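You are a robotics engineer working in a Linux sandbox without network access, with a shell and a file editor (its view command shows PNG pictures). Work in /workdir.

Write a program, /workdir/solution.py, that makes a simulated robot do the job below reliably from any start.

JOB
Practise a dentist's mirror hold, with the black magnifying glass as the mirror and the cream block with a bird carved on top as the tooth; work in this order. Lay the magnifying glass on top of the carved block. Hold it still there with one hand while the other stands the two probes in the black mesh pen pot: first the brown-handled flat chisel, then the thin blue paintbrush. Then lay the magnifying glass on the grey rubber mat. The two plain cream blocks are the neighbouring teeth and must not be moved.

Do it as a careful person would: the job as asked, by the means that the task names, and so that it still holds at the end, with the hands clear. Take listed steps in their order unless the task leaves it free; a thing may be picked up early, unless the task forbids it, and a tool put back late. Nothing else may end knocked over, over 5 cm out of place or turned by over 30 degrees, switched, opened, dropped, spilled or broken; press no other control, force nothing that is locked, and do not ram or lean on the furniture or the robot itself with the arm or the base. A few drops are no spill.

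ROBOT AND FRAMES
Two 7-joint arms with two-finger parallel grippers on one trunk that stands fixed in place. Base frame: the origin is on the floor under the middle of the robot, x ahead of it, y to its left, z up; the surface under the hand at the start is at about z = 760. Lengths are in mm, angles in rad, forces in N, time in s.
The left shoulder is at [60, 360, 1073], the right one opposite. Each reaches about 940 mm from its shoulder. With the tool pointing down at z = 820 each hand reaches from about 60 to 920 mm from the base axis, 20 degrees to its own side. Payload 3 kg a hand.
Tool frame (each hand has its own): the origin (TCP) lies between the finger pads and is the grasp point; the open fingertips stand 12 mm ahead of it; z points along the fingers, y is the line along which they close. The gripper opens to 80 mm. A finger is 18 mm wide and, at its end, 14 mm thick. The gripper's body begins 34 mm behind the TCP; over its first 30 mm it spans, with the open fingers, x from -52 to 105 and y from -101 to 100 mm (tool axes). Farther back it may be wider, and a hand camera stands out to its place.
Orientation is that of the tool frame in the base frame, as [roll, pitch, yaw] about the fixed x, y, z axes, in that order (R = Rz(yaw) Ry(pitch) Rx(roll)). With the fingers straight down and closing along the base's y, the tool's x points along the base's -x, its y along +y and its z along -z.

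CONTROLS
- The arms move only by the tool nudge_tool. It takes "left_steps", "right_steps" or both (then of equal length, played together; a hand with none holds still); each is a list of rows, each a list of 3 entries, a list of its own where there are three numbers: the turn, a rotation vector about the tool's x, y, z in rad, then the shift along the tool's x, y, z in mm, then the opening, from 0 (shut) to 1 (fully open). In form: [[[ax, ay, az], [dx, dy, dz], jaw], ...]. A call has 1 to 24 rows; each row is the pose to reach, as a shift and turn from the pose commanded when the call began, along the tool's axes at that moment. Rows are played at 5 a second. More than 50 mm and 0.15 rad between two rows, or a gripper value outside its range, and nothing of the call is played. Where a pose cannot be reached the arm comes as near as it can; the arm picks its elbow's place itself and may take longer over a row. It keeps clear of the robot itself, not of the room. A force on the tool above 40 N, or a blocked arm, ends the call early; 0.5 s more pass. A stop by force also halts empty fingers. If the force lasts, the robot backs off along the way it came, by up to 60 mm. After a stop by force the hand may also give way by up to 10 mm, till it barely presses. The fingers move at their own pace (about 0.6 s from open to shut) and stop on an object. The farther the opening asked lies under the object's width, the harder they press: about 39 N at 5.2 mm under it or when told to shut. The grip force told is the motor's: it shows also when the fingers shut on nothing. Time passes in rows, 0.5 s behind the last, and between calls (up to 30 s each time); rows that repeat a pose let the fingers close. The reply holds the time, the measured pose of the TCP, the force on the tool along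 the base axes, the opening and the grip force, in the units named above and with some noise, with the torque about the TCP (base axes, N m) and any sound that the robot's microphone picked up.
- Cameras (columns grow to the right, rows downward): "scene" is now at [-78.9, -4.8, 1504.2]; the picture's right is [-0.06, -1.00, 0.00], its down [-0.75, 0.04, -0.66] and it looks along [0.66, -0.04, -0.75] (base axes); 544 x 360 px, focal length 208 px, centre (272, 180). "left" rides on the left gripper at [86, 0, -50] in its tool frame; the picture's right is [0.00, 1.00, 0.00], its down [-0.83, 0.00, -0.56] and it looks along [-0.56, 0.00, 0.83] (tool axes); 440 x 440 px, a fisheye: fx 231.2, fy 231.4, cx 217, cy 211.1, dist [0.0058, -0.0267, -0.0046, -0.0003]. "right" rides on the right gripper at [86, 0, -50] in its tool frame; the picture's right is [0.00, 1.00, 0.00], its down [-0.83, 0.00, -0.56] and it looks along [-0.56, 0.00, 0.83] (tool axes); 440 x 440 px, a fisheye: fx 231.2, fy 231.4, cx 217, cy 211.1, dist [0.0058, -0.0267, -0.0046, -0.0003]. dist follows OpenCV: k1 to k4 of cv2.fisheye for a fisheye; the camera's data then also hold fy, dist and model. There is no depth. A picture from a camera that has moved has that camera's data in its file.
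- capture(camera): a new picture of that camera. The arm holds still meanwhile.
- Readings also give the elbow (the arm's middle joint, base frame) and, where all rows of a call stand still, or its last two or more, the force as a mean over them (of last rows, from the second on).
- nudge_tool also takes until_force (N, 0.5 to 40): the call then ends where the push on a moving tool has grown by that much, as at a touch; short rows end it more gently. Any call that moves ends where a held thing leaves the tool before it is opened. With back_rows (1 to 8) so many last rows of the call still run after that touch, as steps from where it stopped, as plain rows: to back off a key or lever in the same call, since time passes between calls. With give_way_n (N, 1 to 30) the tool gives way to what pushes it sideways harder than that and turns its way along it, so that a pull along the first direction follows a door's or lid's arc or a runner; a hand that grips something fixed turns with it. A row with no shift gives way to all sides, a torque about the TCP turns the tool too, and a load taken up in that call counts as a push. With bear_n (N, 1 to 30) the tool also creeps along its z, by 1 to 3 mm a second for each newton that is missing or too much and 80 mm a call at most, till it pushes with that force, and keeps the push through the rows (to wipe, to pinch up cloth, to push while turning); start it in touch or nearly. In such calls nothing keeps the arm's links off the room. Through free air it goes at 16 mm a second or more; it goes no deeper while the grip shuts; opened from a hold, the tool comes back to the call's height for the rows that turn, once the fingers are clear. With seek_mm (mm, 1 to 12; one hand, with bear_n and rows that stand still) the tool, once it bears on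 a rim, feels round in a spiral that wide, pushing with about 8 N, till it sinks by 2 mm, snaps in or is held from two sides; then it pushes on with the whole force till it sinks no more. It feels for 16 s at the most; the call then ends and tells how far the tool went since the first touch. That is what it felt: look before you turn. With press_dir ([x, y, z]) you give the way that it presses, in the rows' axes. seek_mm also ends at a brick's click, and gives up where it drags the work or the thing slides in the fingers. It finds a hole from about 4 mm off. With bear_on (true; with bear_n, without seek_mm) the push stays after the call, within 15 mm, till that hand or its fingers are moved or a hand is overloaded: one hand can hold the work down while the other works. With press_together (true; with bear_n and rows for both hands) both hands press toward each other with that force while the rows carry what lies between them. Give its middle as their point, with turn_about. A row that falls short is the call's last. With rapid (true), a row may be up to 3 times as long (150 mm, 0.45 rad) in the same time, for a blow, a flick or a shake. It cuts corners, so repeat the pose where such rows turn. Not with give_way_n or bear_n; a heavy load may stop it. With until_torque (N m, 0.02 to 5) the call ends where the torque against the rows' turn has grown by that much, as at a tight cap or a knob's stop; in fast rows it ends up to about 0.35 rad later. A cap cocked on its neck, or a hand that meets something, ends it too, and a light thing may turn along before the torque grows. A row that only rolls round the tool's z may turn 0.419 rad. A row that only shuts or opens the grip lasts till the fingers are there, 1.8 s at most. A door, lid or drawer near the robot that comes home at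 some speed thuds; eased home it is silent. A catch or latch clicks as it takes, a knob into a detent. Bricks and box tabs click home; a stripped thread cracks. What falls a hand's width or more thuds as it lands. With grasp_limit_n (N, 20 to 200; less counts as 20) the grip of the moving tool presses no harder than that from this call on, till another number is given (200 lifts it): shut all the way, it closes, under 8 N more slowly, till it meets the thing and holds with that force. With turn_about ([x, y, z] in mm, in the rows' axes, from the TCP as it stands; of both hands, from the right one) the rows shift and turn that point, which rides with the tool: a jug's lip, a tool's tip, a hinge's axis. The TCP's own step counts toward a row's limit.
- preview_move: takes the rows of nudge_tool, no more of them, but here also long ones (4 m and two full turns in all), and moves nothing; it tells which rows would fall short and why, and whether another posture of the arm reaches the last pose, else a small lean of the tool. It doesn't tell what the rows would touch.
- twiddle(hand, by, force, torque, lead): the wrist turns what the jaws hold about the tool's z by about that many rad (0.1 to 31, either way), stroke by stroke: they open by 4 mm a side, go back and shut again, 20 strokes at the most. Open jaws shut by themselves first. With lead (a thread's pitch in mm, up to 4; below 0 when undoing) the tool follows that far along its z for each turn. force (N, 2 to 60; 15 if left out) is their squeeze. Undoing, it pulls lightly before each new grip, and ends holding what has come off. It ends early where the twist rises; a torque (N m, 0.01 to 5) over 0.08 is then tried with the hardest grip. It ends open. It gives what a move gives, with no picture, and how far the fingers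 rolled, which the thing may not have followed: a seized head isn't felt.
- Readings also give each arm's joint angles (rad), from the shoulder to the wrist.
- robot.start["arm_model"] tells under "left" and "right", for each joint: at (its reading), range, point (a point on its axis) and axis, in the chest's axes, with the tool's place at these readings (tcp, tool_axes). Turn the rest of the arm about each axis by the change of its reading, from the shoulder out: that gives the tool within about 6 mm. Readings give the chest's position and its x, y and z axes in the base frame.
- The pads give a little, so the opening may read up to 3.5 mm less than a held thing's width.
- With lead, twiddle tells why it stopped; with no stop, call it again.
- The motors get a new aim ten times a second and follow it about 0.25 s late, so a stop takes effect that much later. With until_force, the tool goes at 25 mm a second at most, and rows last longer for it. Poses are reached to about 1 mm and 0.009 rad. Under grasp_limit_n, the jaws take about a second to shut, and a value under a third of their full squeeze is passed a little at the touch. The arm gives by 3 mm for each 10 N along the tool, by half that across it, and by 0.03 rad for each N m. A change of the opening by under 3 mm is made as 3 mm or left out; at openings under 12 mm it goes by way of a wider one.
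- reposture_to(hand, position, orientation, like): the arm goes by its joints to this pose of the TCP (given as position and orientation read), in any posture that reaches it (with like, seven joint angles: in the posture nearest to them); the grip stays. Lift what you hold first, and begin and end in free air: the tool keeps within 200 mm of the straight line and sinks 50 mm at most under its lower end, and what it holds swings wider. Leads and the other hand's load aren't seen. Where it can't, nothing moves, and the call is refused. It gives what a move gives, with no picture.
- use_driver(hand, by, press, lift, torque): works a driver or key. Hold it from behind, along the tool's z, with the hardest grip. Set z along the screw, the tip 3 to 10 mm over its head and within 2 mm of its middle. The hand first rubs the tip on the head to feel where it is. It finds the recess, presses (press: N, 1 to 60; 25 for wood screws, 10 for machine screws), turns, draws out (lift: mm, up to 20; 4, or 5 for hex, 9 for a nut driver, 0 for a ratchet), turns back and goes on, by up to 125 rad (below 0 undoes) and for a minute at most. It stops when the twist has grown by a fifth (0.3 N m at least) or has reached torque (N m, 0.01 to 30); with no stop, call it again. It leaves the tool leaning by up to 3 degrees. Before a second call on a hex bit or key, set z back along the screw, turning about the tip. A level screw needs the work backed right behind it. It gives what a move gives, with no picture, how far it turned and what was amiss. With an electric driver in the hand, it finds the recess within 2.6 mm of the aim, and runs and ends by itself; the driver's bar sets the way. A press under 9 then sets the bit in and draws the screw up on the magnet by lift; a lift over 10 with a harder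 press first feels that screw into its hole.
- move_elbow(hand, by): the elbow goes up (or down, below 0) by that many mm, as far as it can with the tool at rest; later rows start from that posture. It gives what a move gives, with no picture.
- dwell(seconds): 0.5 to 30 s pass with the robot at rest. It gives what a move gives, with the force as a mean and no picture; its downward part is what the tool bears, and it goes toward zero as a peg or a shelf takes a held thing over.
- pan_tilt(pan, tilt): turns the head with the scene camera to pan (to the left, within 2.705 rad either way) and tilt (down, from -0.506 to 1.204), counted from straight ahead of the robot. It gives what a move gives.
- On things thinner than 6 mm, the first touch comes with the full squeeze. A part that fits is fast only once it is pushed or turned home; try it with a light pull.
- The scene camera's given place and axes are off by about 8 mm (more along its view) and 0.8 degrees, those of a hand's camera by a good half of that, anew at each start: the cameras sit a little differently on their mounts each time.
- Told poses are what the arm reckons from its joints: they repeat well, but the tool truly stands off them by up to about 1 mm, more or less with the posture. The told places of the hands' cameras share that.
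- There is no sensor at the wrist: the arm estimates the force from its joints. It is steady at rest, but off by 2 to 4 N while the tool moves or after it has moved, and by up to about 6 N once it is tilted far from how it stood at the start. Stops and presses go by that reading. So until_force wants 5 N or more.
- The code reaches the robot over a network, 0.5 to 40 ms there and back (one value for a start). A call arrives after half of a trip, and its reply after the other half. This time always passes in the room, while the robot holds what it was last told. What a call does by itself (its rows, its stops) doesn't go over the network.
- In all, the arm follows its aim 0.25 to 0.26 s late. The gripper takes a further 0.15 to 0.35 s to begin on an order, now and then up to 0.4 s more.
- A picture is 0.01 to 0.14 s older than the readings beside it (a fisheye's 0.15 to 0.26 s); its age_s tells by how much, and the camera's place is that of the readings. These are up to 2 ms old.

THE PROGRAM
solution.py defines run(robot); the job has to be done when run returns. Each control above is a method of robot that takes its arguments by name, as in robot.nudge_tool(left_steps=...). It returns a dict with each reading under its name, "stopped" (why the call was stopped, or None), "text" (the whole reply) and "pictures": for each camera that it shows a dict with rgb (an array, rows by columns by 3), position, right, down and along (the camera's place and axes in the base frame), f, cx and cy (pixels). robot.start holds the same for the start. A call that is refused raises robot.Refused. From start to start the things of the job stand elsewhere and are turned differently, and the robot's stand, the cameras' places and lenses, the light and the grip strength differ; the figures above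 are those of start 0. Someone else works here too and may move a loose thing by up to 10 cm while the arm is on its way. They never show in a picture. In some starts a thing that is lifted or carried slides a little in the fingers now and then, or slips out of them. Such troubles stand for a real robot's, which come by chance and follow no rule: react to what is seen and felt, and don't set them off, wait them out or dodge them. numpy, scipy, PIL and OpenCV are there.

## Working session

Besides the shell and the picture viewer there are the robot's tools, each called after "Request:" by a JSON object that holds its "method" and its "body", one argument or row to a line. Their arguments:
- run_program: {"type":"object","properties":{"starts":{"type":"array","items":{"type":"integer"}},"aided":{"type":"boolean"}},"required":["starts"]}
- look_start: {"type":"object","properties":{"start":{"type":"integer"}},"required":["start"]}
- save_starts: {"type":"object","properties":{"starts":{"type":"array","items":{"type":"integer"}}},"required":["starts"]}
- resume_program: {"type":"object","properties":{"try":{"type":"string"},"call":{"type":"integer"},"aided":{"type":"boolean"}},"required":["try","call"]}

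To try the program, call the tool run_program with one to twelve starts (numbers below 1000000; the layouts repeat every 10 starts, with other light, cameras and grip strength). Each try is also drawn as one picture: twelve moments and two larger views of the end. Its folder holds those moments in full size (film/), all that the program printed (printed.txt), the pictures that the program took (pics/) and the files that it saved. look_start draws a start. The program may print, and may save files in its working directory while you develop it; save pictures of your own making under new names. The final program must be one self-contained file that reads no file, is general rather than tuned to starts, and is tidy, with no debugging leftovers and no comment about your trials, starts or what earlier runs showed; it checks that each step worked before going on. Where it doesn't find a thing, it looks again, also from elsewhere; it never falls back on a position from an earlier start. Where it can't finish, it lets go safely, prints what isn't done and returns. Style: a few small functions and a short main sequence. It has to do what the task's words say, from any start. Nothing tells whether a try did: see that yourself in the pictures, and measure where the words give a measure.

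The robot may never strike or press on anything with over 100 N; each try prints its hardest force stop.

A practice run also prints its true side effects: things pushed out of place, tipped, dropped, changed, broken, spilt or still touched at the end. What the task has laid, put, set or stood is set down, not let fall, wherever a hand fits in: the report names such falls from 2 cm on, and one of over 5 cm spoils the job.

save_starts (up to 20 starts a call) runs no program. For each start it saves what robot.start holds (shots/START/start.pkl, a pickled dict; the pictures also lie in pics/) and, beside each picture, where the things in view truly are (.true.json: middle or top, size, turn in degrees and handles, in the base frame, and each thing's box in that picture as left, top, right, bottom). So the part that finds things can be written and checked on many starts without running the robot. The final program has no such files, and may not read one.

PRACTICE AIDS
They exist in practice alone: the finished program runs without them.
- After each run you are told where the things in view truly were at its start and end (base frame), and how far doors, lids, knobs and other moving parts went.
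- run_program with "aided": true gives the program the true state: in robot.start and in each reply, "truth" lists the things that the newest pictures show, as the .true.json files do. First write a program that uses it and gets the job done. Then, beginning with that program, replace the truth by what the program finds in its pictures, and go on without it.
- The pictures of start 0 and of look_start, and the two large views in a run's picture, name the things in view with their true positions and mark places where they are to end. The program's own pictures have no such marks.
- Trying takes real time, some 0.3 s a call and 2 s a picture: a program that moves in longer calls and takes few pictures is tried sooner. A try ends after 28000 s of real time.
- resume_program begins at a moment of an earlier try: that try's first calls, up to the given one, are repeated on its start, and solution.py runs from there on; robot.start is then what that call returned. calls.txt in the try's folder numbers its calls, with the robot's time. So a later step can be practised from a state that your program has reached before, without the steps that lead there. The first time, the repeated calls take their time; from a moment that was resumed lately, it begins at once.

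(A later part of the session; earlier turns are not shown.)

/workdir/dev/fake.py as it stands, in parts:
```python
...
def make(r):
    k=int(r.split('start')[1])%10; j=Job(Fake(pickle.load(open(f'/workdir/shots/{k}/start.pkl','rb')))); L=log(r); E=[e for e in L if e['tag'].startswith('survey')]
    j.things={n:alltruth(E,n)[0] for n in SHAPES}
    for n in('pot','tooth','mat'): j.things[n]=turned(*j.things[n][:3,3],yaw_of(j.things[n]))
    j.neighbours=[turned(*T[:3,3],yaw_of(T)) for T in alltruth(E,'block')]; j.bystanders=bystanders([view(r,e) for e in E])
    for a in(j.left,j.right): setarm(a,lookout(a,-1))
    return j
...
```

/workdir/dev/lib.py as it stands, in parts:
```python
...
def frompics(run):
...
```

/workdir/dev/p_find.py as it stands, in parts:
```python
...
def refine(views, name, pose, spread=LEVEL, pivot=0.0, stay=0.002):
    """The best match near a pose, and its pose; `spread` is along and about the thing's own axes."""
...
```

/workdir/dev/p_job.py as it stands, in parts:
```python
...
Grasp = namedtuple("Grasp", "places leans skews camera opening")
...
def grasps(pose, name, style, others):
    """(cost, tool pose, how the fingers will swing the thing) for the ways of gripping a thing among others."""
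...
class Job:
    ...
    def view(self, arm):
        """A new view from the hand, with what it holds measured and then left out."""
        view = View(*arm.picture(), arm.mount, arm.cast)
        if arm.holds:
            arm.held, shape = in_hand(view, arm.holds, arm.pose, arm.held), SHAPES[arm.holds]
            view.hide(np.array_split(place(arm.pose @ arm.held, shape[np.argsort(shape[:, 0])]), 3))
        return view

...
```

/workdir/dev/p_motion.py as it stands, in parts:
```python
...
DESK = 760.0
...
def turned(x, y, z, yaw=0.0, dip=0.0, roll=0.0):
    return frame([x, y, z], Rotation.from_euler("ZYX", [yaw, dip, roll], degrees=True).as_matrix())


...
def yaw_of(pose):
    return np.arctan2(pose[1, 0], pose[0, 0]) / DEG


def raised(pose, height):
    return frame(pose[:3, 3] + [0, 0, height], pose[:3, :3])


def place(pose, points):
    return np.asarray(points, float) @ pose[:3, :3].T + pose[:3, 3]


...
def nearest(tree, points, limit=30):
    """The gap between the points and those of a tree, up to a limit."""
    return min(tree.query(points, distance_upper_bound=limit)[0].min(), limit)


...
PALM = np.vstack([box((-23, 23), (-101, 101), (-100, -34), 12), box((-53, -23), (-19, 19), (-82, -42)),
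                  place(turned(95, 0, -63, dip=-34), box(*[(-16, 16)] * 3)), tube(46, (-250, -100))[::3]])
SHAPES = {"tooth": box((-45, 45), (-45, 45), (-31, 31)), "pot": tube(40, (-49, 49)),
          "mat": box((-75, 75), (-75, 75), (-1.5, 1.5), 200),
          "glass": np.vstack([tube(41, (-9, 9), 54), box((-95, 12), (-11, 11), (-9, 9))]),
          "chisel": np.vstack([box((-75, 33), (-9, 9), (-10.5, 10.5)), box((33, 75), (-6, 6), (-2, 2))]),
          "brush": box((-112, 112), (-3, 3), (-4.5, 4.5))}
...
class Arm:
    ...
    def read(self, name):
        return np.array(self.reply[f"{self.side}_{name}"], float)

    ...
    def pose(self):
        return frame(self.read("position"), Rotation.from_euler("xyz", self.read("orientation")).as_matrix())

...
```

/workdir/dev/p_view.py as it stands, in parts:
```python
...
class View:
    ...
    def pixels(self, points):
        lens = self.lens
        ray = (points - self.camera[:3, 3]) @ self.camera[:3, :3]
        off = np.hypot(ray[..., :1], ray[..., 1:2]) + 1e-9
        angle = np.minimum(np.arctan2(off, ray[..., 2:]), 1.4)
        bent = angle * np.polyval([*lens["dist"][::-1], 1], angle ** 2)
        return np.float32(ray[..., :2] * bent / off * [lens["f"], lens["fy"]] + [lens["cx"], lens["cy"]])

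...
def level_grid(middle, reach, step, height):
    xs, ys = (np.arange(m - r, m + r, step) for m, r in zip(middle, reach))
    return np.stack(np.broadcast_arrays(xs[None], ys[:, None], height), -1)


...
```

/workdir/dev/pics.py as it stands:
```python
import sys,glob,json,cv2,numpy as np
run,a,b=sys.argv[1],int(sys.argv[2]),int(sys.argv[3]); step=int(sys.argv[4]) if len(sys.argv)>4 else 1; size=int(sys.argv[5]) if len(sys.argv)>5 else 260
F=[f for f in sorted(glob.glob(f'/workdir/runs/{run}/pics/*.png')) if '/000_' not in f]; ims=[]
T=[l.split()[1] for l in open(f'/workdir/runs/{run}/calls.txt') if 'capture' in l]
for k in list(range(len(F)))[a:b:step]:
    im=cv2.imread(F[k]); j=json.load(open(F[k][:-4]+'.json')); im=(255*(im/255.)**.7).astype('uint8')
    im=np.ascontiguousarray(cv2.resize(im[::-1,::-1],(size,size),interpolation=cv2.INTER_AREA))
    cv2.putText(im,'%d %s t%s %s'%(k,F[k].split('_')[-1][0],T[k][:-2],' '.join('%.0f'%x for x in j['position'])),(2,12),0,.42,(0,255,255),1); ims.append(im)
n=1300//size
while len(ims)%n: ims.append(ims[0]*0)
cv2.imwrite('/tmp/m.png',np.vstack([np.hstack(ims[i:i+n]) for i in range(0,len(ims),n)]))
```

Request:
{"method": "run_program", "body": {
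  "starts": [154,164,140,141,142,143,144,145,146,147,148,149]
}}

```text
start 154: the program ran to its end; ended at 262 s after 200 calls; force stops 0; side effects: none; picture: runs/039_start154/film.png
truly, at the start (base frame, mm): magnifying glass middle [420.0, -435.0, 769.0], turned 112.0 degrees; carved bird block middle [570.0, -79.0, 791.0], turned -112.0 degrees; flat chisel middle [609.0, 71.0, 771.0], turned -25.0 degrees; pen pot middle [333.0, 322.0, 809.0], turned 128.0 degrees; art brush middle [465.0, 34.0, 765.0], turned -79.0 degrees; rubber carving mat middle [617.0, -302.0, 761.0], turned 103.0 degrees; plain basswood block middle [644.0, 204.0, 791.0], turned 135.0 degrees; plain basswood block middle [745.0, -141.0, 791.0], turned -102.0 degrees; amplifier power switch middle [729.0, -439.0, 823.0], turned to -22.0 degrees (shut -22.0, open 22.0); source knob middle [732.0, -489.0, 822.0], turned to 0.0 degrees (shut 0.0, open 70.0); eraser middle [780.0, -330.0, 766.0], turned -70.0 degrees; volume knob middle [735.0, -545.0, 822.0], turned to 0.0 degrees (shut 0.0, open 270.0); sanding block middle [615.0, 385.0, 775.0], turned -10.0 degrees; amplifier middle [750.0, -500.0, 787.0], turned -90.0 degrees; speaker plug middle [777.0, -552.0, 826.0], turned -90.0 degrees
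truly, at the end (base frame, mm): magnifying glass middle [610.0, -297.0, 772.0], turned -34.0 degrees; carved bird block middle [570.0, -79.0, 791.0], turned -112.0 degrees; flat chisel middle [320.0, 307.0, 837.0], turned 59.0 degrees; pen pot middle [333.0, 322.0, 809.0], turned 128.0 degrees; art brush middle [334.0, 292.0, 857.0], turned -101.0 degrees; rubber carving mat middle [617.0, -302.0, 761.0], turned 103.0 degrees; plain basswood block middle [644.0, 204.0, 791.0], turned 135.0 degrees; plain basswood block middle [745.0, -141.0, 791.0], turned -102.0 degrees; sanding block middle [615.0, 385.0, 775.0], turned -10.0 degrees; wide gouge middle [590.0, 555.0, 776.0], turned -88.0 degrees; source knob middle [732.0, -489.0, 822.0], turned to 0.0 degrees (shut 0.0, open 70.0); narrow gouge middle [632.0, 555.0, 776.0], turned -92.0 degrees; tool tray middle [635.0, 555.0, 771.0], turned -90.0 degrees; volume knob middle [735.0, -545.0, 822.0], turned to 0.0 degrees (shut 0.0, open 270.0); amplifier middle [750.0, -500.0, 787.0], turned -90.0 degrees; speaker plug middle [777.0, -552.0, 826.0], turned -90.0 degrees
truly, parts that move: amplifier power switch turns from -22 (shut) to 22 (open) degrees: -22 at the start, -22 to -22 on the way, -22 at the end; source knob turns from 0 (shut) to 70 (open) degrees: 0 at the start, 0 to 0 on the way, 0 at the end; volume knob turns from 0 (shut) to 270 (open) degrees: 0 at the start, 0 to 0 on the way, 0 at the end; alt key slides from 0 (shut) to 3 (open) mm: -0 at the start, -0 to -0 on the way, -0 at the end; function key slides from 0 (shut) to 3 (open) mm: -0 at the start, -0 to -0 on the way, -0 at the end; control key slides from 0 (shut) to 3 (open) mm: -0 at the start, -0 to -0 on the way, -0 at the end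; space bar slides from 0 (shut) to 3 (open) mm: -0 at the start, -0 to -0 on the way, -0 at the end; letter x key slides from 0 (shut) to 3 (open) mm: -0 at the start, -0 to -0 on the way, -0 at the end
The job is done.

start 164: the program ran to its end; ended at 262 s after 201 calls; force stops 0; side effects: none; picture: runs/039_start164/film.png
truly, at the start (base frame, mm): magnifying glass middle [420.0, -435.0, 769.0], turned 112.0 degrees; carved bird block middle [570.0, -79.0, 791.0], turned -112.0 degrees; flat chisel middle [609.0, 71.0, 771.0], turned -25.0 degrees; pen pot middle [333.0, 322.0, 809.0], turned 128.0 degrees; art brush middle [465.0, 34.0, 765.0], turned -79.0 degrees; rubber carving mat middle [617.0, -302.0, 761.0], turned 103.0 degrees; plain basswood block middle [644.0, 204.0, 791.0], turned 135.0 degrees; plain basswood block middle [745.0, -141.0, 791.0], turned -102.0 degrees; sanding block middle [615.0, 385.0, 775.0], turned -10.0 degrees; amplifier power switch middle [729.0, -439.0, 823.0], turned to -22.0 degrees (shut -22.0, open 22.0); function key middle [827.0, 342.0, 776.0], slid to -0.0 (shut 0.0, open 3.0); control key middle [815.0, 362.0, 776.0], slid to -0.0 (shut 0.0, open 3.0); alt key middle [840.0, 322.0, 776.0], slid to -0.0 (shut 0.0, open 3.0); shift key middle [836.0, 364.0, 778.0], slid to -0.0 (shut 0.0, open 3.0); letter z key middle [852.0, 338.0, 778.0], slid to -0.0 (shut 0.0, open 3.0); letter x key middle [863.0, 322.0, 778.0], slid to -0.0 (shut 0.0, open 3.0)
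truly, at the end (base frame, mm): magnifying glass middle [609.0, -298.0, 772.0], turned -34.0 degrees; carved bird block middle [570.0, -79.0, 791.0], turned -112.0 degrees; flat chisel middle [312.0, 320.0, 838.0], turned 13.0 degrees; pen pot middle [333.0, 322.0, 809.0], turned 128.0 degrees; art brush middle [311.0, 301.0, 858.0], turned -147.0 degrees; rubber carving mat middle [617.0, -302.0, 761.0], turned 103.0 degrees; plain basswood block middle [644.0, 204.0, 791.0], turned 135.0 degrees; plain basswood block middle [745.0, -141.0, 791.0], turned -102.0 degrees; sanding block middle [615.0, 385.0, 775.0], turned -10.0 degrees; wide gouge middle [590.0, 555.0, 776.0], turned -88.0 degrees; source knob middle [732.0, -489.0, 822.0], turned to 0.0 degrees (shut 0.0, open 70.0); narrow gouge middle [632.0, 555.0, 776.0], turned -92.0 degrees; tool tray middle [635.0, 555.0, 771.0], turned -90.0 degrees; volume knob middle [735.0, -545.0, 822.0], turned to 0.0 degrees (shut 0.0, open 270.0); amplifier middle [750.0, -500.0, 787.0], turned -90.0 degrees; speaker plug middle [777.0, -553.0, 826.0], turned -90.0 degrees
truly, parts that move: amplifier power switch turns from -22 (shut) to 22 (open) degrees: -22 at the start, -22 to -22 on the way, -22 at the end; function key slides from 0 (shut) to 3 (open) mm: -0 at the start, -0 to -0 on the way, -0 at the end; control key slides from 0 (shut) to 3 (open) mm: -0 at the start, -0 to -0 on the way, -0 at the end; alt key slides from 0 (shut) to 3 (open) mm: -0 at the start, -0 to -0 on the way, -0 at the end; shift key slides from 0 (shut) to 3 (open) mm: -0 at the start, -0 to -0 on the way, -0 at the end; letter z key slides from 0 (shut) to 3 (open) mm: -0 at the start, -0 to -0 on the way, -0 at the end; letter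 x key slides from 0 (shut) to 3 (open) mm: -0 at the start, -0 to -0 on the way, -0 at the end; space bar slides from 0 (shut) to 3 (open) mm: -0 at the start, -0 to -0 on the way, -0 at the end
The job is done.

start 140: the program ran to its end; ended at 372 s after 287 calls; force stops 0; side effects: none; picture: runs/039_start140/film.png
truly, at the start (base frame, mm): magnifying glass middle [379.0, -279.0, 769.0], turned 96.0 degrees; carved bird block middle [433.0, -74.0, 791.0], turned -70.0 degrees; flat chisel middle [509.0, 71.0, 771.0], turned -25.0 degrees; pen pot middle [419.0, 201.0, 809.0], turned -170.0 degrees; art brush middle [210.0, 317.0, 765.0], turned -97.0 degrees; rubber carving mat middle [530.0, -285.0, 761.0], turned -87.0 degrees; plain basswood block middle [680.0, 50.0, 791.0], turned -90.0 degrees; plain basswood block middle [592.0, -141.0, 791.0], turned -21.0 degrees; amplifier power switch middle [629.0, -439.0, 823.0], turned to -22.0 degrees (shut -22.0, open 22.0); eraser middle [680.0, -330.0, 766.0], turned -70.0 degrees; pencil middle [736.0, -220.0, 764.0], turned -87.0 degrees; source knob middle [632.0, -489.0, 822.0], turned to 0.0 degrees (shut 0.0, open 70.0); pencil middle [765.0, -220.0, 764.0], turned -92.0 degrees; pencil middle [794.0, -221.0, 764.0], turned -97.0 degrees; amplifier middle [650.0, -500.0, 787.0], turned -90.0 degrees; volume knob middle [635.0, -545.0, 822.0], turned to 0.0 degrees (shut 0.0, open 270.0)
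truly, at the end (base frame, mm): magnifying glass middle [526.0, -291.0, 772.0], turned 46.0 degrees; carved bird block middle [433.0, -74.0, 791.0], turned -70.0 degrees; flat chisel middle [405.0, 217.0, 838.0], turned -64.0 degrees; pen pot middle [419.0, 201.0, 809.0], turned -170.0 degrees; art brush middle [428.0, 173.0, 857.0], turned -77.0 degrees; rubber carving mat middle [530.0, -285.0, 761.0], turned -87.0 degrees; plain basswood block middle [680.0, 50.0, 791.0], turned -90.0 degrees; plain basswood block middle [592.0, -141.0, 791.0], turned -21.0 degrees; sanding block middle [515.0, 385.0, 775.0], turned -10.0 degrees; source knob middle [632.0, -489.0, 822.0], turned to 0.0 degrees (shut 0.0, open 70.0); volume knob middle [635.0, -545.0, 822.0], turned to 0.0 degrees (shut 0.0, open 270.0); wide gouge middle [490.0, 555.0, 776.0], turned -88.0 degrees; narrow gouge middle [532.0, 555.0, 776.0], turned -92.0 degrees; amplifier middle [650.0, -500.0, 787.0], turned -90.0 degrees; speaker plug middle [677.0, -552.0, 826.0], turned -90.0 degrees; tool tray middle [535.0, 555.0, 771.0], turned -90.0 degrees
truly, parts that move: amplifier power switch turns from -22 (shut) to 22 (open) degrees: -22 at the start, -22 to -22 on the way, -22 at the end; source knob turns from 0 (shut) to 70 (open) degrees: 0 at the start, 0 to 0 on the way, 0 at the end; volume knob turns from 0 (shut) to 270 (open) degrees: 0 at the start, 0 to 0 on the way, 0 at the end; space bar slides from 0 (shut) to 3 (open) mm: -0 at the start, -0 to -0 on the way, -0 at the end; alt key slides from 0 (shut) to 3 (open) mm: -0 at the start, -0 to -0 on the way, -0 at the end; letter b key slides from 0 (shut) to 3 (open) mm: -0 at the start, -0 to -0 on the way, -0 at the end; letter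 v key slides from 0 (shut) to 3 (open) mm: -0 at the start, -0 to -0 on the way, -0 at the end; letter n key slides from 0 (shut) to 3 (open) mm: -0 at the start, -0 to -0 on the way, -0 at the end
The job is done.

start 141: the program ran to its end; ended at 366 s after 320 calls; force stops 0; side effects: none; picture: runs/039_start141/film.png
truly, at the start (base frame, mm): magnifying glass middle [353.0, -448.0, 769.0], turned -32.0 degrees; carved bird block middle [516.0, -146.0, 791.0], turned -6.0 degrees; flat chisel middle [559.0, 71.0, 771.0], turned -25.0 degrees; pen pot middle [393.0, 207.0, 809.0], turned 57.0 degrees; art brush middle [292.0, -51.0, 765.0], turned 60.0 degrees; rubber carving mat middle [565.0, -314.0, 761.0], turned 81.0 degrees; plain basswood block middle [730.0, 50.0, 791.0], turned -90.0 degrees; plain basswood block middle [698.0, -139.0, 791.0], turned -16.0 degrees; source knob middle [682.0, -489.0, 822.0], turned to 0.0 degrees (shut 0.0, open 70.0); volume knob middle [685.0, -545.0, 822.0], turned to 0.0 degrees (shut 0.0, open 270.0); amplifier middle [700.0, -500.0, 787.0], turned -90.0 degrees; speaker plug middle [727.0, -552.0, 826.0], turned -90.0 degrees
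truly, at the end (base frame, mm): magnifying glass middle [560.0, -317.0, 772.0], turned 34.0 degrees; carved bird block middle [516.0, -146.0, 791.0], turned -6.0 degrees; flat chisel middle [375.0, 197.0, 837.0], turned 38.0 degrees; pen pot middle [393.0, 207.0, 809.0], turned 58.0 degrees; art brush middle [381.0, 179.0, 858.0], turned -129.0 degrees; rubber carving mat middle [565.0, -314.0, 761.0], turned 81.0 degrees; plain basswood block middle [730.0, 50.0, 791.0], turned -90.0 degrees; plain basswood block middle [698.0, -139.0, 791.0], turned -16.0 degrees; sanding block middle [565.0, 385.0, 775.0], turned -10.0 degrees; source knob middle [682.0, -489.0, 822.0], turned to 0.0 degrees (shut 0.0, open 70.0); wide gouge middle [540.0, 555.0, 776.0], turned -88.0 degrees; narrow gouge middle [582.0, 555.0, 776.0], turned -92.0 degrees; volume knob middle [685.0, -545.0, 822.0], turned to 0.0 degrees (shut 0.0, open 270.0); tool tray middle [585.0, 555.0, 771.0], turned -90.0 degrees; amplifier middle [700.0, -500.0, 787.0], turned -90.0 degrees; speaker plug middle [727.0, -552.0, 826.0], turned -90.0 degrees
truly, parts that move: source knob turns from 0 (shut) to 70 (open) degrees: 0 at the start, 0 to 0 on the way, 0 at the end; volume knob turns from 0 (shut) to 270 (open) degrees: 0 at the start, 0 to 0 on the way, 0 at the end; space bar slides from 0 (shut) to 3 (open) mm: -0 at the start, -0 to -0 on the way, -0 at the end; alt key slides from 0 (shut) to 3 (open) mm: -0 at the start, -0 to -0 on the way, -0 at the end; function key slides from 0 (shut) to 3 (open) mm: -0 at the start, -0 to -0 on the way, -0 at the end; letter c key slides from 0 (shut) to 3 (open) mm: -0 at the start, -0 to -0 on the way, -0 at the end; letter v key slides from 0 (shut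) to 3 (open) mm: -0 at the start, -0 to -0 on the way, -0 at the end; control key slides from 0 (shut) to 3 (open) mm: -0 at the start, -0 to -0 on the way, -0 at the end
The job is done.

start 142: the program ran to its end; ended at 287 s after 219 calls; force stops 0; side effects: none; picture: runs/039_start142/film.png
truly, at the start (base frame, mm): magnifying glass middle [324.0, -206.0, 769.0], turned 103.0 degrees; carved bird block middle [568.0, -98.0, 791.0], turned 87.0 degrees; flat chisel middle [609.0, 121.0, 771.0], turned -25.0 degrees; pen pot middle [321.0, 378.0, 809.0], turned -92.0 degrees; art brush middle [449.0, 8.0, 765.0], turned 108.0 degrees; rubber carving mat middle [538.0, -284.0, 761.0], turned -82.0 degrees; plain basswood block middle [780.0, 100.0, 791.0], turned -90.0 degrees; plain basswood block middle [696.0, -92.0, 791.0], turned 23.0 degrees; amplifier power switch middle [729.0, -389.0, 823.0], turned to -22.0 degrees (shut -22.0, open 22.0); source knob middle [732.0, -439.0, 822.0], turned to 0.0 degrees (shut 0.0, open 70.0); eraser middle [780.0, -280.0, 766.0], turned -70.0 degrees; volume knob middle [735.0, -495.0, 822.0], turned to 0.0 degrees (shut 0.0, open 270.0); amplifier middle [750.0, -450.0, 787.0], turned -90.0 degrees; sanding block middle [615.0, 435.0, 775.0], turned -10.0 degrees
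truly, at the end (base frame, mm): magnifying glass middle [531.0, -279.0, 772.0], turned -37.0 degrees; carved bird block middle [568.0, -98.0, 791.0], turned 87.0 degrees; flat chisel middle [302.0, 378.0, 837.0], turned 2.0 degrees; pen pot middle [321.0, 378.0, 809.0], turned -92.0 degrees; art brush middle [294.0, 394.0, 859.0], turned 172.0 degrees; rubber carving mat middle [538.0, -284.0, 761.0], turned -82.0 degrees; plain basswood block middle [780.0, 100.0, 791.0], turned -90.0 degrees; plain basswood block middle [696.0, -92.0, 791.0], turned 23.0 degrees; sanding block middle [615.0, 435.0, 775.0], turned -10.0 degrees; source knob middle [732.0, -439.0, 822.0], turned to 0.0 degrees (shut 0.0, open 70.0); volume knob middle [735.0, -495.0, 822.0], turned to 0.0 degrees (shut 0.0, open 270.0); wide gouge middle [590.0, 605.0, 776.0], turned -88.0 degrees; amplifier middle [750.0, -450.0, 787.0], turned -90.0 degrees; narrow gouge middle [632.0, 605.0, 776.0], turned -92.0 degrees; speaker plug middle [777.0, -503.0, 826.0], turned -90.0 degrees; tool tray middle [635.0, 605.0, 771.0], turned -90.0 degrees
truly, parts that move: amplifier power switch turns from -22 (shut) to 22 (open) degrees: -22 at the start, -22 to -22 on the way, -22 at the end; source knob turns from 0 (shut) to 70 (open) degrees: 0 at the start, 0 to 0 on the way, 0 at the end; volume knob turns from 0 (shut) to 270 (open) degrees: 0 at the start, 0 to 0 on the way, 0 at the end; space bar slides from 0 (shut) to 3 (open) mm: -0 at the start, -0 to -0 on the way, -0 at the end; alt key slides from 0 (shut) to 3 (open) mm: -0 at the start, -0 to -0 on the way, -0 at the end; function key slides from 0 (shut) to 3 (open) mm: -0 at the start, -0 to -0 on the way, -0 at the end; alt graph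 key slides from 0 (shut) to 3 (open) mm: -0 at the start, -0 to -0 on the way, -0 at the end; letter v key slides from 0 (shut) to 3 (open) mm: -0 at the start, -0 to -0 on the way, -0 at the end
The job is done.

start 143: the program ran to its end; ended at 267 s after 204 calls; force stops 0; side effects: none; picture: runs/039_start143/film.png
truly, at the start (base frame, mm): magnifying glass middle [364.0, -72.0, 769.0], turned -22.0 degrees; carved bird block middle [570.0, -87.0, 791.0], turned -180.0 degrees; flat chisel middle [609.0, 21.0, 771.0], turned -25.0 degrees; pen pot middle [441.0, 298.0, 809.0], turned 25.0 degrees; art brush middle [391.0, 100.0, 765.0], turned -31.0 degrees; rubber carving mat middle [630.0, -335.0, 761.0], turned -87.0 degrees; plain basswood block middle [694.0, 155.0, 791.0], turned 1.0 degrees; plain basswood block middle [740.0, -202.0, 791.0], turned 175.0 degrees; sanding block middle [615.0, 335.0, 775.0], turned -10.0 degrees
truly, at the end (base frame, mm): magnifying glass middle [623.0, -343.0, 772.0], turned 49.0 degrees; carved bird block middle [570.0, -87.0, 791.0], turned -179.0 degrees; flat chisel middle [445.0, 295.0, 827.0], turned 147.0 degrees; pen pot middle [441.0, 298.0, 809.0], turned 25.0 degrees; art brush middle [418.0, 319.0, 860.0], turned 162.0 degrees; rubber carving mat middle [630.0, -335.0, 761.0], turned -87.0 degrees; plain basswood block middle [694.0, 155.0, 791.0], turned 1.0 degrees; plain basswood block middle [740.0, -202.0, 791.0], turned 175.0 degrees; sanding block middle [615.0, 335.0, 775.0], turned -10.0 degrees; wide gouge middle [590.0, 505.0, 776.0], turned -88.0 degrees; narrow gouge middle [632.0, 505.0, 776.0], turned -92.0 degrees; tool tray middle [635.0, 505.0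, 771.0], turned -90.0 degrees; source knob middle [732.0, -539.0, 822.0], turned to 0.0 degrees (shut 0.0, open 70.0); volume knob middle [735.0, -595.0, 822.0], turned to 0.0 degrees (shut 0.0, open 270.0)
truly, parts that move: function key slides from 0 (shut) to 3 (open) mm: -0 at the start, -0 to -0 on the way, -0 at the end; control key slides from 0 (shut) to 3 (open) mm: -0 at the start, -0 to -0 on the way, -0 at the end; alt key slides from 0 (shut) to 3 (open) mm: -0 at the start, -0 to -0 on the way, -0 at the end; shift key slides from 0 (shut) to 3 (open) mm: -0 at the start, -0 to -0 on the way, -0 at the end; letter z key slides from 0 (shut) to 3 (open) mm: -0 at the start, -0 to -0 on the way, -0 at the end; letter x key slides from 0 (shut) to 3 (open) mm: -0 at the start, -0 to -0 on the way, -0 at the end; space bar slides from 0 (shut) to 3 (open) mm: -0 at the start, -0 to -0 on the way, -0 at the end; amplifier power switch turns from -22 (shut) to 22 (open) degrees: -22 at the start, -22 to -22 on the way, -22 at the end
The job is done.

start 144: the program ran to its end; ended at 284 s after 219 calls; force stops 0; side effects: chip was pushed out of place; picture: runs/039_start144/film.png
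truly, at the start (base frame, mm): magnifying glass middle [420.0, -435.0, 769.0], turned 112.0 degrees; carved bird block middle [570.0, -79.0, 791.0], turned -112.0 degrees; flat chisel middle [609.0, 71.0, 771.0], turned -25.0 degrees; pen pot middle [333.0, 322.0, 809.0], turned 128.0 degrees; art brush middle [465.0, 34.0, 765.0], turned -79.0 degrees; rubber carving mat middle [617.0, -302.0, 761.0], turned 103.0 degrees; plain basswood block middle [644.0, 204.0, 791.0], turned 135.0 degrees; plain basswood block middle [745.0, -141.0, 791.0], turned -102.0 degrees; amplifier power switch middle [729.0, -439.0, 823.0], turned to -22.0 degrees (shut -22.0, open 22.0); source knob middle [732.0, -489.0, 822.0], turned to 0.0 degrees (shut 0.0, open 70.0); eraser middle [780.0, -330.0, 766.0], turned -70.0 degrees; volume knob middle [735.0, -545.0, 822.0], turned to 0.0 degrees (shut 0.0, open 270.0); amplifier middle [750.0, -500.0, 787.0], turned -90.0 degrees; sanding block middle [615.0, 385.0, 775.0], turned -10.0 degrees; speaker plug middle [777.0, -552.0, 826.0], turned -90.0 degrees; pencil middle [836.0, -220.0, 764.0], turned -87.0 degrees
truly, at the end (base frame, mm): magnifying glass middle [611.0, -298.0, 772.0], turned -35.0 degrees; carved bird block middle [570.0, -79.0, 791.0], turned -112.0 degrees; flat chisel middle [339.0, 320.0, 827.0], turned 154.0 degrees; pen pot middle [334.0, 321.0, 809.0], turned 128.0 degrees; art brush middle [355.0, 297.0, 859.0], turned -30.0 degrees; rubber carving mat middle [617.0, -302.0, 761.0], turned 103.0 degrees; plain basswood block middle [644.0, 204.0, 791.0], turned 135.0 degrees; plain basswood block middle [745.0, -141.0, 791.0], turned -102.0 degrees; sanding block middle [615.0, 385.0, 775.0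], turned -10.0 degrees; wide gouge middle [590.0, 555.0, 776.0], turned -88.0 degrees; source knob middle [732.0, -489.0, 822.0], turned to 0.0 degrees (shut 0.0, open 70.0); narrow gouge middle [632.0, 555.0, 776.0], turned -92.0 degrees; tool tray middle [635.0, 555.0, 771.0], turned -90.0 degrees; volume knob middle [735.0, -545.0, 822.0], turned to 0.0 degrees (shut 0.0, open 270.0); amplifier middle [750.0, -500.0, 787.0], turned -90.0 degrees; speaker plug middle [777.0, -552.0, 826.0], turned -90.0 degrees
truly, parts that move: amplifier power switch turns from -22 (shut) to 22 (open) degrees: -22 at the start, -22 to -22 on the way, -22 at the end; source knob turns from 0 (shut) to 70 (open) degrees: 0 at the start, 0 to 0 on the way, 0 at the end; volume knob turns from 0 (shut) to 270 (open) degrees: 0 at the start, 0 to 0 on the way, 0 at the end; alt key slides from 0 (shut) to 3 (open) mm: -0 at the start, -0 to -0 on the way, -0 at the end; function key slides from 0 (shut) to 3 (open) mm: -0 at the start, -0 to -0 on the way, -0 at the end; control key slides from 0 (shut) to 3 (open) mm: -0 at the start, -0 to -0 on the way, -0 at the end; space bar slides from 0 (shut) to 3 (open) mm: -0 at the start, -0 to -0 on the way, -0 at the end; letter x key slides from 0 (shut) to 3 (open) mm: -0 at the start, -0 to -0 on the way, -0 at the end
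The job is done.

start 145: the program ran to its end; ended at 336 s after 251 calls; force stops 0; side effects: none; picture: runs/039_start145/film.png
truly, at the start (base frame, mm): magnifying glass middle [427.0, -354.0, 769.0], turned -117.0 degrees; carved bird block middle [531.0, -91.0, 791.0], turned -103.0 degrees; flat chisel middle [609.0, 71.0, 771.0], turned -25.0 degrees; pen pot middle [428.0, 444.0, 809.0], turned -79.0 degrees; art brush middle [374.0, 70.0, 765.0], turned 79.0 degrees; rubber carving mat middle [630.0, -285.0, 761.0], turned -87.0 degrees; plain basswood block middle [683.0, 190.0, 791.0], turned -47.0 degrees; plain basswood block middle [730.0, -125.0, 791.0], turned -172.0 degrees; amplifier power switch middle [729.0, -439.0, 823.0], turned to -22.0 degrees (shut -22.0, open 22.0); sanding block middle [615.0, 385.0, 775.0], turned -10.0 degrees; eraser middle [780.0, -330.0, 766.0], turned -70.0 degrees; source knob middle [732.0, -489.0, 822.0], turned to 0.0 degrees (shut 0.0, open 70.0); pencil middle [836.0, -220.0, 764.0], turned -87.0 degrees; pencil middle [865.0, -220.0, 764.0], turned -92.0 degrees; amplifier middle [750.0, -500.0, 787.0], turned -90.0 degrees; volume knob middle [735.0, -545.0, 822.0], turned to 0.0 degrees (shut 0.0, open 270.0)
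truly, at the end (base frame, mm): magnifying glass middle [624.0, -281.0, 772.0], turned -41.0 degrees; carved bird block middle [531.0, -91.0, 791.0], turned -103.0 degrees; flat chisel middle [432.0, 441.0, 827.0], turned 171.0 degrees; pen pot middle [428.0, 444.0, 809.0], turned -79.0 degrees; art brush middle [397.0, 447.0, 859.0], turned -163.0 degrees; rubber carving mat middle [630.0, -285.0, 761.0], turned -87.0 degrees; plain basswood block middle [683.0, 190.0, 791.0], turned -47.0 degrees; plain basswood block middle [730.0, -125.0, 791.0], turned -172.0 degrees; sanding block middle [615.0, 385.0, 775.0], turned -10.0 degrees; wide gouge middle [590.0, 555.0, 776.0], turned -88.0 degrees; source knob middle [732.0, -489.0, 822.0], turned to 0.0 degrees (shut 0.0, open 70.0); narrow gouge middle [632.0, 555.0, 776.0], turned -92.0 degrees; tool tray middle [635.0, 555.0, 771.0], turned -90.0 degrees; volume knob middle [735.0, -545.0, 822.0], turned to 0.0 degrees (shut 0.0, open 270.0); amplifier middle [750.0, -500.0, 787.0], turned -90.0 degrees; speaker plug middle [777.0, -552.0, 826.0], turned -90.0 degrees
truly, parts that move: amplifier power switch turns from -22 (shut) to 22 (open) degrees: -22 at the start, -22 to -22 on the way, -22 at the end; source knob turns from 0 (shut) to 70 (open) degrees: 0 at the start, 0 to 0 on the way, 0 at the end; volume knob turns from 0 (shut) to 270 (open) degrees: 0 at the start, 0 to 0 on the way, 0 at the end; alt key slides from 0 (shut) to 3 (open) mm: -0 at the start, -0 to -0 on the way, -0 at the end; function key slides from 0 (shut) to 3 (open) mm: -0 at the start, -0 to -0 on the way, -0 at the end; control key slides from 0 (shut) to 3 (open) mm: -0 at the start, -0 to -0 on the way, -0 at the end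; space bar slides from 0 (shut) to 3 (open) mm: -0 at the start, -0 to -0 on the way, -0 at the end; letter x key slides from 0 (shut) to 3 (open) mm: -0 at the start, -0 to -0 on the way, -0 at the end
The job is done.

start 146: the program ran to its end; ended at 262 s after 202 calls; force stops 0; side effects: none; picture: runs/039_start146/film.png
truly, at the start (base frame, mm): magnifying glass middle [274.0, -140.0, 769.0], turned 123.0 degrees; carved bird block middle [465.0, -59.0, 791.0], turned -145.0 degrees; flat chisel middle [509.0, 71.0, 771.0], turned -25.0 degrees; pen pot middle [359.0, 316.0, 809.0], turned 73.0 degrees; art brush middle [362.0, 131.0, 765.0], turned -80.0 degrees; rubber carving mat middle [530.0, -285.0, 761.0], turned -87.0 degrees; plain basswood block middle [680.0, 50.0, 791.0], turned -90.0 degrees; plain basswood block middle [639.0, -133.0, 791.0], turned 49.0 degrees; sanding block middle [515.0, 385.0, 775.0], turned -10.0 degrees; amplifier power switch middle [629.0, -439.0, 823.0], turned to -22.0 degrees (shut -22.0, open 22.0); eraser middle [680.0, -330.0, 766.0], turned -70.0 degrees; pencil middle [736.0, -220.0, 764.0], turned -87.0 degrees; control key middle [715.0, 362.0, 776.0], slid to -0.0 (shut 0.0, open 3.0); function key middle [727.0, 342.0, 776.0], slid to -0.0 (shut 0.0, open 3.0); alt key middle [740.0, 322.0, 776.0], slid to -0.0 (shut 0.0, open 3.0); pencil middle [765.0, -220.0, 764.0], turned -92.0 degrees
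truly, at the end (base frame, mm): magnifying glass middle [523.0, -278.0, 772.0], turned -41.0 degrees; carved bird block middle [465.0, -59.0, 791.0], turned -145.0 degrees; flat chisel middle [343.0, 325.0, 837.0], turned -41.0 degrees; pen pot middle [359.0, 317.0, 809.0], turned 73.0 degrees; art brush middle [347.0, 344.0, 858.0], turned 129.0 degrees; rubber carving mat middle [530.0, -285.0, 761.0], turned -87.0 degrees; plain basswood block middle [680.0, 50.0, 791.0], turned -90.0 degrees; plain basswood block middle [639.0, -133.0, 791.0], turned 49.0 degrees; sanding block middle [515.0, 385.0, 775.0], turned -10.0 degrees; source knob middle [632.0, -489.0, 822.0], turned to 0.0 degrees (shut 0.0, open 70.0); wide gouge middle [490.0, 555.0, 776.0], turned -88.0 degrees; volume knob middle [635.0, -545.0, 822.0], turned to 0.0 degrees (shut 0.0, open 270.0); narrow gouge middle [532.0, 555.0, 776.0], turned -92.0 degrees; amplifier middle [650.0, -500.0, 787.0], turned -90.0 degrees; speaker plug middle [677.0, -552.0, 826.0], turned -90.0 degrees; tool tray middle [535.0, 555.0, 771.0], turned -90.0 degrees
truly, parts that move: amplifier power switch turns from -22 (shut) to 22 (open) degrees: -22 at the start, -22 to -22 on the way, -22 at the end; control key slides from 0 (shut) to 3 (open) mm: -0 at the start, -0 to -0 on the way, -0 at the end; function key slides from 0 (shut) to 3 (open) mm: -0 at the start, -0 to -0 on the way, -0 at the end; alt key slides from 0 (shut) to 3 (open) mm: -0 at the start, -0 to -0 on the way, -0 at the end; source knob turns from 0 (shut) to 70 (open) degrees: 0 at the start, 0 to 0 on the way, 0 at the end; space bar slides from 0 (shut) to 3 (open) mm: -0 at the start, -0 to -0 on the way, -0 at the end; letter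 b key slides from 0 (shut) to 3 (open) mm: -0 at the start, -0 to -0 on the way, -0 at the end; letter v key slides from 0 (shut) to 3 (open) mm: -0 at the start, -0 to -0 on the way, -0 at the end
The job is done.

start 147: the program ran to its end; ended at 263 s after 203 calls; force stops 0; side effects: none; picture: runs/039_start147/film.png
truly, at the start (base frame, mm): magnifying glass middle [350.0, -445.0, 769.0], turned -72.0 degrees; carved bird block middle [526.0, -181.0, 791.0], turned -171.0 degrees; flat chisel middle [559.0, 71.0, 771.0], turned -25.0 degrees; pen pot middle [411.0, 263.0, 809.0], turned 100.0 degrees; art brush middle [383.0, 23.0, 765.0], turned -53.0 degrees; rubber carving mat middle [585.0, -321.0, 761.0], turned -178.0 degrees; plain basswood block middle [730.0, 50.0, 791.0], turned -90.0 degrees; plain basswood block middle [693.0, -122.0, 791.0], turned 112.0 degrees; amplifier power switch middle [679.0, -439.0, 823.0], turned to -22.0 degrees (shut -22.0, open 22.0); source knob middle [682.0, -489.0, 822.0], turned to 0.0 degrees (shut 0.0, open 70.0); volume knob middle [685.0, -545.0, 822.0], turned to 0.0 degrees (shut 0.0, open 270.0); eraser middle [730.0, -330.0, 766.0], turned -70.0 degrees; amplifier middle [700.0, -500.0, 787.0], turned -90.0 degrees
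truly, at the end (base frame, mm): magnifying glass middle [579.0, -327.0, 772.0], turned 46.0 degrees; carved bird block middle [526.0, -181.0, 791.0], turned -171.0 degrees; flat chisel middle [393.0, 269.0, 837.0], turned -15.0 degrees; pen pot middle [410.0, 263.0, 809.0], turned 100.0 degrees; art brush middle [388.0, 286.0, 860.0], turned 162.0 degrees; rubber carving mat middle [585.0, -321.0, 761.0], turned -178.0 degrees; plain basswood block middle [730.0, 50.0, 791.0], turned -90.0 degrees; plain basswood block middle [693.0, -122.0, 791.0], turned 112.0 degrees; sanding block middle [565.0, 385.0, 775.0], turned -10.0 degrees; source knob middle [682.0, -489.0, 822.0], turned to 0.0 degrees (shut 0.0, open 70.0); wide gouge middle [540.0, 555.0, 776.0], turned -88.0 degrees; narrow gouge middle [582.0, 555.0, 776.0], turned -92.0 degrees; volume knob middle [685.0, -545.0, 822.0], turned to 0.0 degrees (shut 0.0, open 270.0); tool tray middle [585.0, 555.0, 771.0], turned -90.0 degrees; amplifier middle [700.0, -500.0, 787.0], turned -90.0 degrees; speaker plug middle [727.0, -552.0, 826.0], turned -90.0 degrees
truly, parts that move: amplifier power switch turns from -22 (shut) to 22 (open) degrees: -22 at the start, -22 to -22 on the way, -22 at the end; source knob turns from 0 (shut) to 70 (open) degrees: 0 at the start, 0 to 0 on the way, 0 at the end; volume knob turns from 0 (shut) to 270 (open) degrees: 0 at the start, 0 to 0 on the way, 0 at the end; space bar slides from 0 (shut) to 3 (open) mm: -0 at the start, -0 to -0 on the way, -0 at the end; alt key slides from 0 (shut) to 3 (open) mm: -0 at the start, -0 to -0 on the way, -0 at the end; function key slides from 0 (shut) to 3 (open) mm: -0 at the start, -0 to -0 on the way, -0 at the end; letter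 c key slides from 0 (shut) to 3 (open) mm: -0 at the start, -0 to -0 on the way, -0 at the end; control key slides from 0 (shut) to 3 (open) mm: -0 at the start, -0 to -0 on the way, -0 at the end
The job is done.

start 148: the program ran to its end; ended at 266 s after 202 calls; force stops 0; side effects: none; picture: runs/039_start148/film.png
truly, at the start (base frame, mm): magnifying glass middle [378.0, -320.0, 769.0], turned -16.0 degrees; carved bird block middle [641.0, -78.0, 791.0], turned -173.0 degrees; flat chisel middle [609.0, 121.0, 771.0], turned -25.0 degrees; pen pot middle [414.0, 483.0, 809.0], turned -172.0 degrees; art brush middle [323.0, 183.0, 765.0], turned 106.0 degrees; rubber carving mat middle [623.0, -277.0, 761.0], turned -90.0 degrees; plain basswood block middle [780.0, 100.0, 791.0], turned -90.0 degrees; plain basswood block middle [761.0, -111.0, 791.0], turned 85.0 degrees; sanding block middle [615.0, 435.0, 775.0], turned -10.0 degrees; amplifier power switch middle [729.0, -389.0, 823.0], turned to -22.0 degrees (shut -22.0, open 22.0); source knob middle [732.0, -439.0, 822.0], turned to 0.0 degrees (shut 0.0, open 70.0); eraser middle [780.0, -280.0, 766.0], turned -70.0 degrees; control key middle [815.0, 412.0, 776.0], slid to -0.0 (shut 0.0, open 3.0); function key middle [827.0, 392.0, 776.0], slid to -0.0 (shut 0.0, open 3.0); alt key middle [840.0, 372.0, 776.0], slid to -0.0 (shut 0.0, open 3.0); shift key middle [836.0, 414.0, 778.0], slid to -0.0 (shut 0.0, open 3.0)
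truly, at the end (base frame, mm): magnifying glass middle [620.0, -275.0, 772.0], turned -45.0 degrees; carved bird block middle [641.0, -78.0, 791.0], turned -173.0 degrees; flat chisel middle [397.0, 472.0, 838.0], turned 40.0 degrees; pen pot middle [414.0, 483.0, 809.0], turned -172.0 degrees; art brush middle [404.0, 454.0, 857.0], turned -120.0 degrees; rubber carving mat middle [623.0, -277.0, 761.0], turned -90.0 degrees; plain basswood block middle [780.0, 100.0, 791.0], turned -90.0 degrees; plain basswood block middle [761.0, -111.0, 791.0], turned 85.0 degrees; sanding block middle [615.0, 435.0, 775.0], turned -10.0 degrees; source knob middle [732.0, -439.0, 822.0], turned to 0.0 degrees (shut 0.0, open 70.0); volume knob middle [735.0, -495.0, 822.0], turned to 0.0 degrees (shut 0.0, open 270.0); wide gouge middle [590.0, 605.0, 776.0], turned -88.0 degrees; amplifier middle [750.0, -450.0, 787.0], turned -90.0 degrees; narrow gouge middle [632.0, 605.0, 776.0], turned -92.0 degrees; speaker plug middle [777.0, -502.0, 826.0], turned -90.0 degrees; tool tray middle [635.0, 605.0, 771.0], turned -90.0 degrees
truly, parts that move: amplifier power switch turns from -22 (shut) to 22 (open) degrees: -22 at the start, -22 to -22 on the way, -22 at the end; source knob turns from 0 (shut) to 70 (open) degrees: 0 at the start, 0 to 0 on the way, 0 at the end; control key slides from 0 (shut) to 3 (open) mm: -0 at the start, -0 to -0 on the way, -0 at the end; function key slides from 0 (shut) to 3 (open) mm: -0 at the start, -0 to -0 on the way, -0 at the end; alt key slides from 0 (shut) to 3 (open) mm: -0 at the start, -0 to -0 on the way, -0 at the end; shift key slides from 0 (shut) to 3 (open) mm: -0 at the start, -0 to -0 on the way, -0 at the end; space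 bar slides from 0 (shut) to 3 (open) mm: -0 at the start, -0 to -0 on the way, -0 at the end; alt graph key slides from 0 (shut) to 3 (open) mm: -0 at the start, -0 to -0 on the way, -0 at the end
The job is done.

start 149: the program ran to its end; ended at 271 s after 202 calls; force stops 0; side effects: none; picture: runs/039_start149/film.png
truly, at the start (base frame, mm): magnifying glass middle [359.0, -150.0, 769.0], turned 154.0 degrees; carved bird block middle [586.0, -150.0, 791.0], turned 165.0 degrees; flat chisel middle [559.0, 71.0, 771.0], turned -25.0 degrees; pen pot middle [329.0, 439.0, 809.0], turned 158.0 degrees; art brush middle [363.0, 56.0, 765.0], turned -117.0 degrees; rubber carving mat middle [554.0, -300.0, 761.0], turned 80.0 degrees; plain basswood block middle [730.0, 50.0, 791.0], turned -90.0 degrees; plain basswood block middle [710.0, -100.0, 791.0], turned -90.0 degrees; amplifier power switch middle [679.0, -439.0, 823.0], turned to -22.0 degrees (shut -22.0, open 22.0); eraser middle [730.0, -330.0, 766.0], turned -70.0 degrees; source knob middle [682.0, -489.0, 822.0], turned to 0.0 degrees (shut 0.0, open 70.0); pencil middle [786.0, -221.0, 764.0], turned -87.0 degrees; pencil middle [815.0, -220.0, 764.0], turned -92.0 degrees; amplifier middle [700.0, -500.0, 787.0], turned -90.0 degrees; volume knob middle [685.0, -545.0, 822.0], turned to 0.0 degrees (shut 0.0, open 270.0); speaker plug middle [727.0, -553.0, 826.0], turned -90.0 degrees
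truly, at the end (base frame, mm): magnifying glass middle [547.0, -304.0, 772.0], turned 35.0 degrees; carved bird block middle [586.0, -150.0, 791.0], turned 165.0 degrees; flat chisel middle [325.0, 440.0, 829.0], turned 1.0 degrees; pen pot middle [329.0, 439.0, 809.0], turned 158.0 degrees; art brush middle [301.0, 426.0, 859.0], turned -178.0 degrees; rubber carving mat middle [554.0, -300.0, 761.0], turned 80.0 degrees; plain basswood block middle [730.0, 50.0, 791.0], turned -90.0 degrees; plain basswood block middle [710.0, -100.0, 791.0], turned -90.0 degrees; sanding block middle [565.0, 385.0, 775.0], turned -10.0 degrees; source knob middle [682.0, -489.0, 822.0], turned to 0.0 degrees (shut 0.0, open 70.0); wide gouge middle [540.0, 555.0, 776.0], turned -88.0 degrees; narrow gouge middle [582.0, 555.0, 776.0], turned -92.0 degrees; volume knob middle [685.0, -545.0, 822.0], turned to 0.0 degrees (shut 0.0, open 270.0); tool tray middle [585.0, 555.0, 771.0], turned -90.0 degrees; amplifier middle [700.0, -500.0, 787.0], turned -90.0 degrees; speaker plug middle [727.0, -553.0, 826.0], turned -90.0 degrees
truly, parts that move: amplifier power switch turns from -22 (shut) to 22 (open) degrees: -22 at the start, -22 to -22 on the way, -22 at the end; source knob turns from 0 (shut) to 70 (open) degrees: 0 at the start, 0 to 0 on the way, 0 at the end; volume knob turns from 0 (shut) to 270 (open) degrees: 0 at the start, 0 to 0 on the way, 0 at the end; space bar slides from 0 (shut) to 3 (open) mm: -0 at the start, -0 to -0 on the way, -0 at the end; alt key slides from 0 (shut) to 3 (open) mm: -0 at the start, -0 to -0 on the way, -0 at the end; function key slides from 0 (shut) to 3 (open) mm: -0 at the start, -0 to -0 on the way, -0 at the end; letter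 c key slides from 0 (shut) to 3 (open) mm: -0 at the start, -0 to -0 on the way, -0 at the end; control key slides from 0 (shut) to 3 (open) mm: -0 at the start, -0 to -0 on the way, -0 at the end
The job is done.
```

```bash
cd /workdir; for s in 154 164 140 141 142 143 144 145 146 147 148 149; do echo -n "$s:$(( $(ls runs/039_start$s/pics/*.png | wc -l) - 3 )) "; done; python dev/pics.py 039_start144 18 33 1 260
```

```text
154:47 164:47 140:61 141:76 142:51 143:47 144:51 145:58 146:47 147:47 148:47 149:47 
```

View /tmp/m.png

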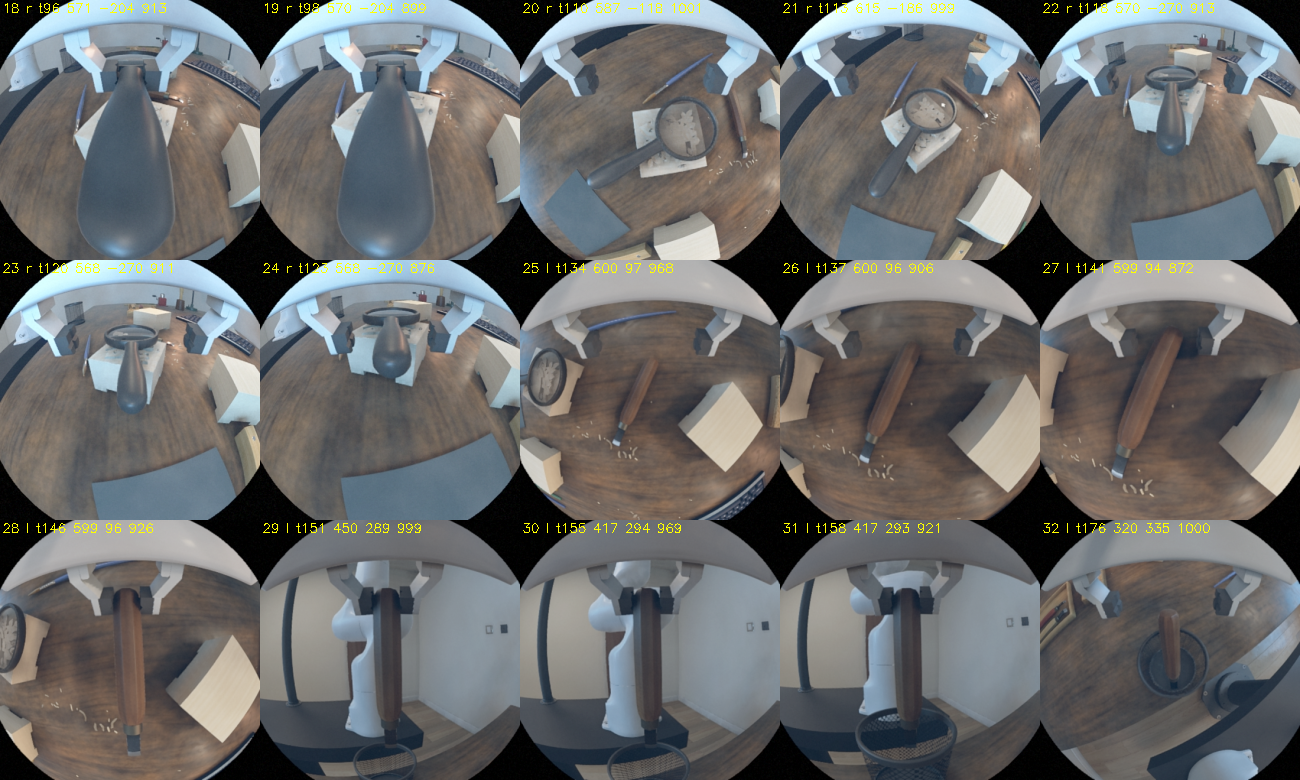

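```bash
cd /workdir/dev && cat > inv7.py <<'E'
exec(open('/workdir/dev/fake.py').read())
np.set_printoptions(linewidth=200,precision=0,suppress=True)
r='039_start144'; L=frompics(r)
v=view(r,L[27]); px=np.array([439-(1173-1040)*440/260,439-(406-260)*440/260])
g=level_grid((620,90),(80,80),.5,761).reshape(-1,3); p=g[np.linalg.norm(v.pixels(g)-px,axis=1).argmin()]
C=turned(609,71,770.5,-25); print('speck',p,'in chisel frame',place(np.linalg.inv(C),p))
G=refine([view(r,L[20]),view(r,L[21])],'glass',turned(570,-106,829.5,90)); print('glass',G.score,G.pose[:3,3],yaw_of(G.pose))
j=make('012_start14'); j.things['glass']=G.pose
T={'tooth':cKDTree(place(j.things['tooth'],SHAPES['tooth'])),'glass':cKDTree(place(G.pose,SHAPES['glass'])),'block':cKDTree(np.vstack([place(B,SHAPES['tooth']) for B in j.neighbours]))}
body=j.left.body(50); far=cKDTree([[0,0,0]])
for skew in (0,6,12,16,24):
  for along in (-60,-66):
    row=[]
    for lean in (25,33,41,49):
        O=grasps(j.things['chisel'],'chisel',Grasp((along,),(lean,),(skew,),(4,0),50),far)
        O=[o for o in O if o[0]<3.9+(skew/16)**2+4*(skew>20)]
        row.append(' '.join('%2.0f'%min(nearest(t,place(raised(O[0][1],h),body),99) for h in (0,40,80)) for t in T.values())+' d%2.0f'%(place(O[0][1],PALM)[:,2].min()-DESK+8) if O else '-')
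    print(skew,along,' | '.join(row))
E
python inv7.py
```

```text
speck [606.  98. 761.] in chisel frame [-14.  23. -10.]
glass 0.7430076257268733 [ 570. -109.  830.] 89.88161537333295
0 -60 36 37  2 d40 | 41 42  3 d31 | 47 47  5 d22 | 52 52  4 d12
0 -66 41 42  3 d40 | 47 47  5 d31 | 53 53  5 d22 | 58 58  6 d12
6 -60 26 27  4 d40 | 31 33  5 d31 | 36 37  7 d22 | 42 42  9 d12
6 -66 32 33  4 d40 | 37 38  7 d31 | 42 43  9 d22 | 47 48 11 d12
12 -60 19 20  7 d40 | 22 24  9 d31 | 27 28 12 d22 | 31 33 15 d12
12 -66 23 25  9 d40 | 28 29 11 d31 | 32 34 15 d22 | 37 38 19 d12
16 -60 16 16 10 d40 | 18 19 13 d31 | 21 23 17 d22 | 25 27 21 d12
16 -66 20 21 11 d40 | 23 24 16 d31 | 27 28 21 d22 | 31 32 26 d12
24 -60 16 11 19 d40 | 16 13 24 d31 | - | -
24 -66 19 15 24 d40 | 19 16 29 d31 | 19 19 35 d22 | 20 22 40 d12
```

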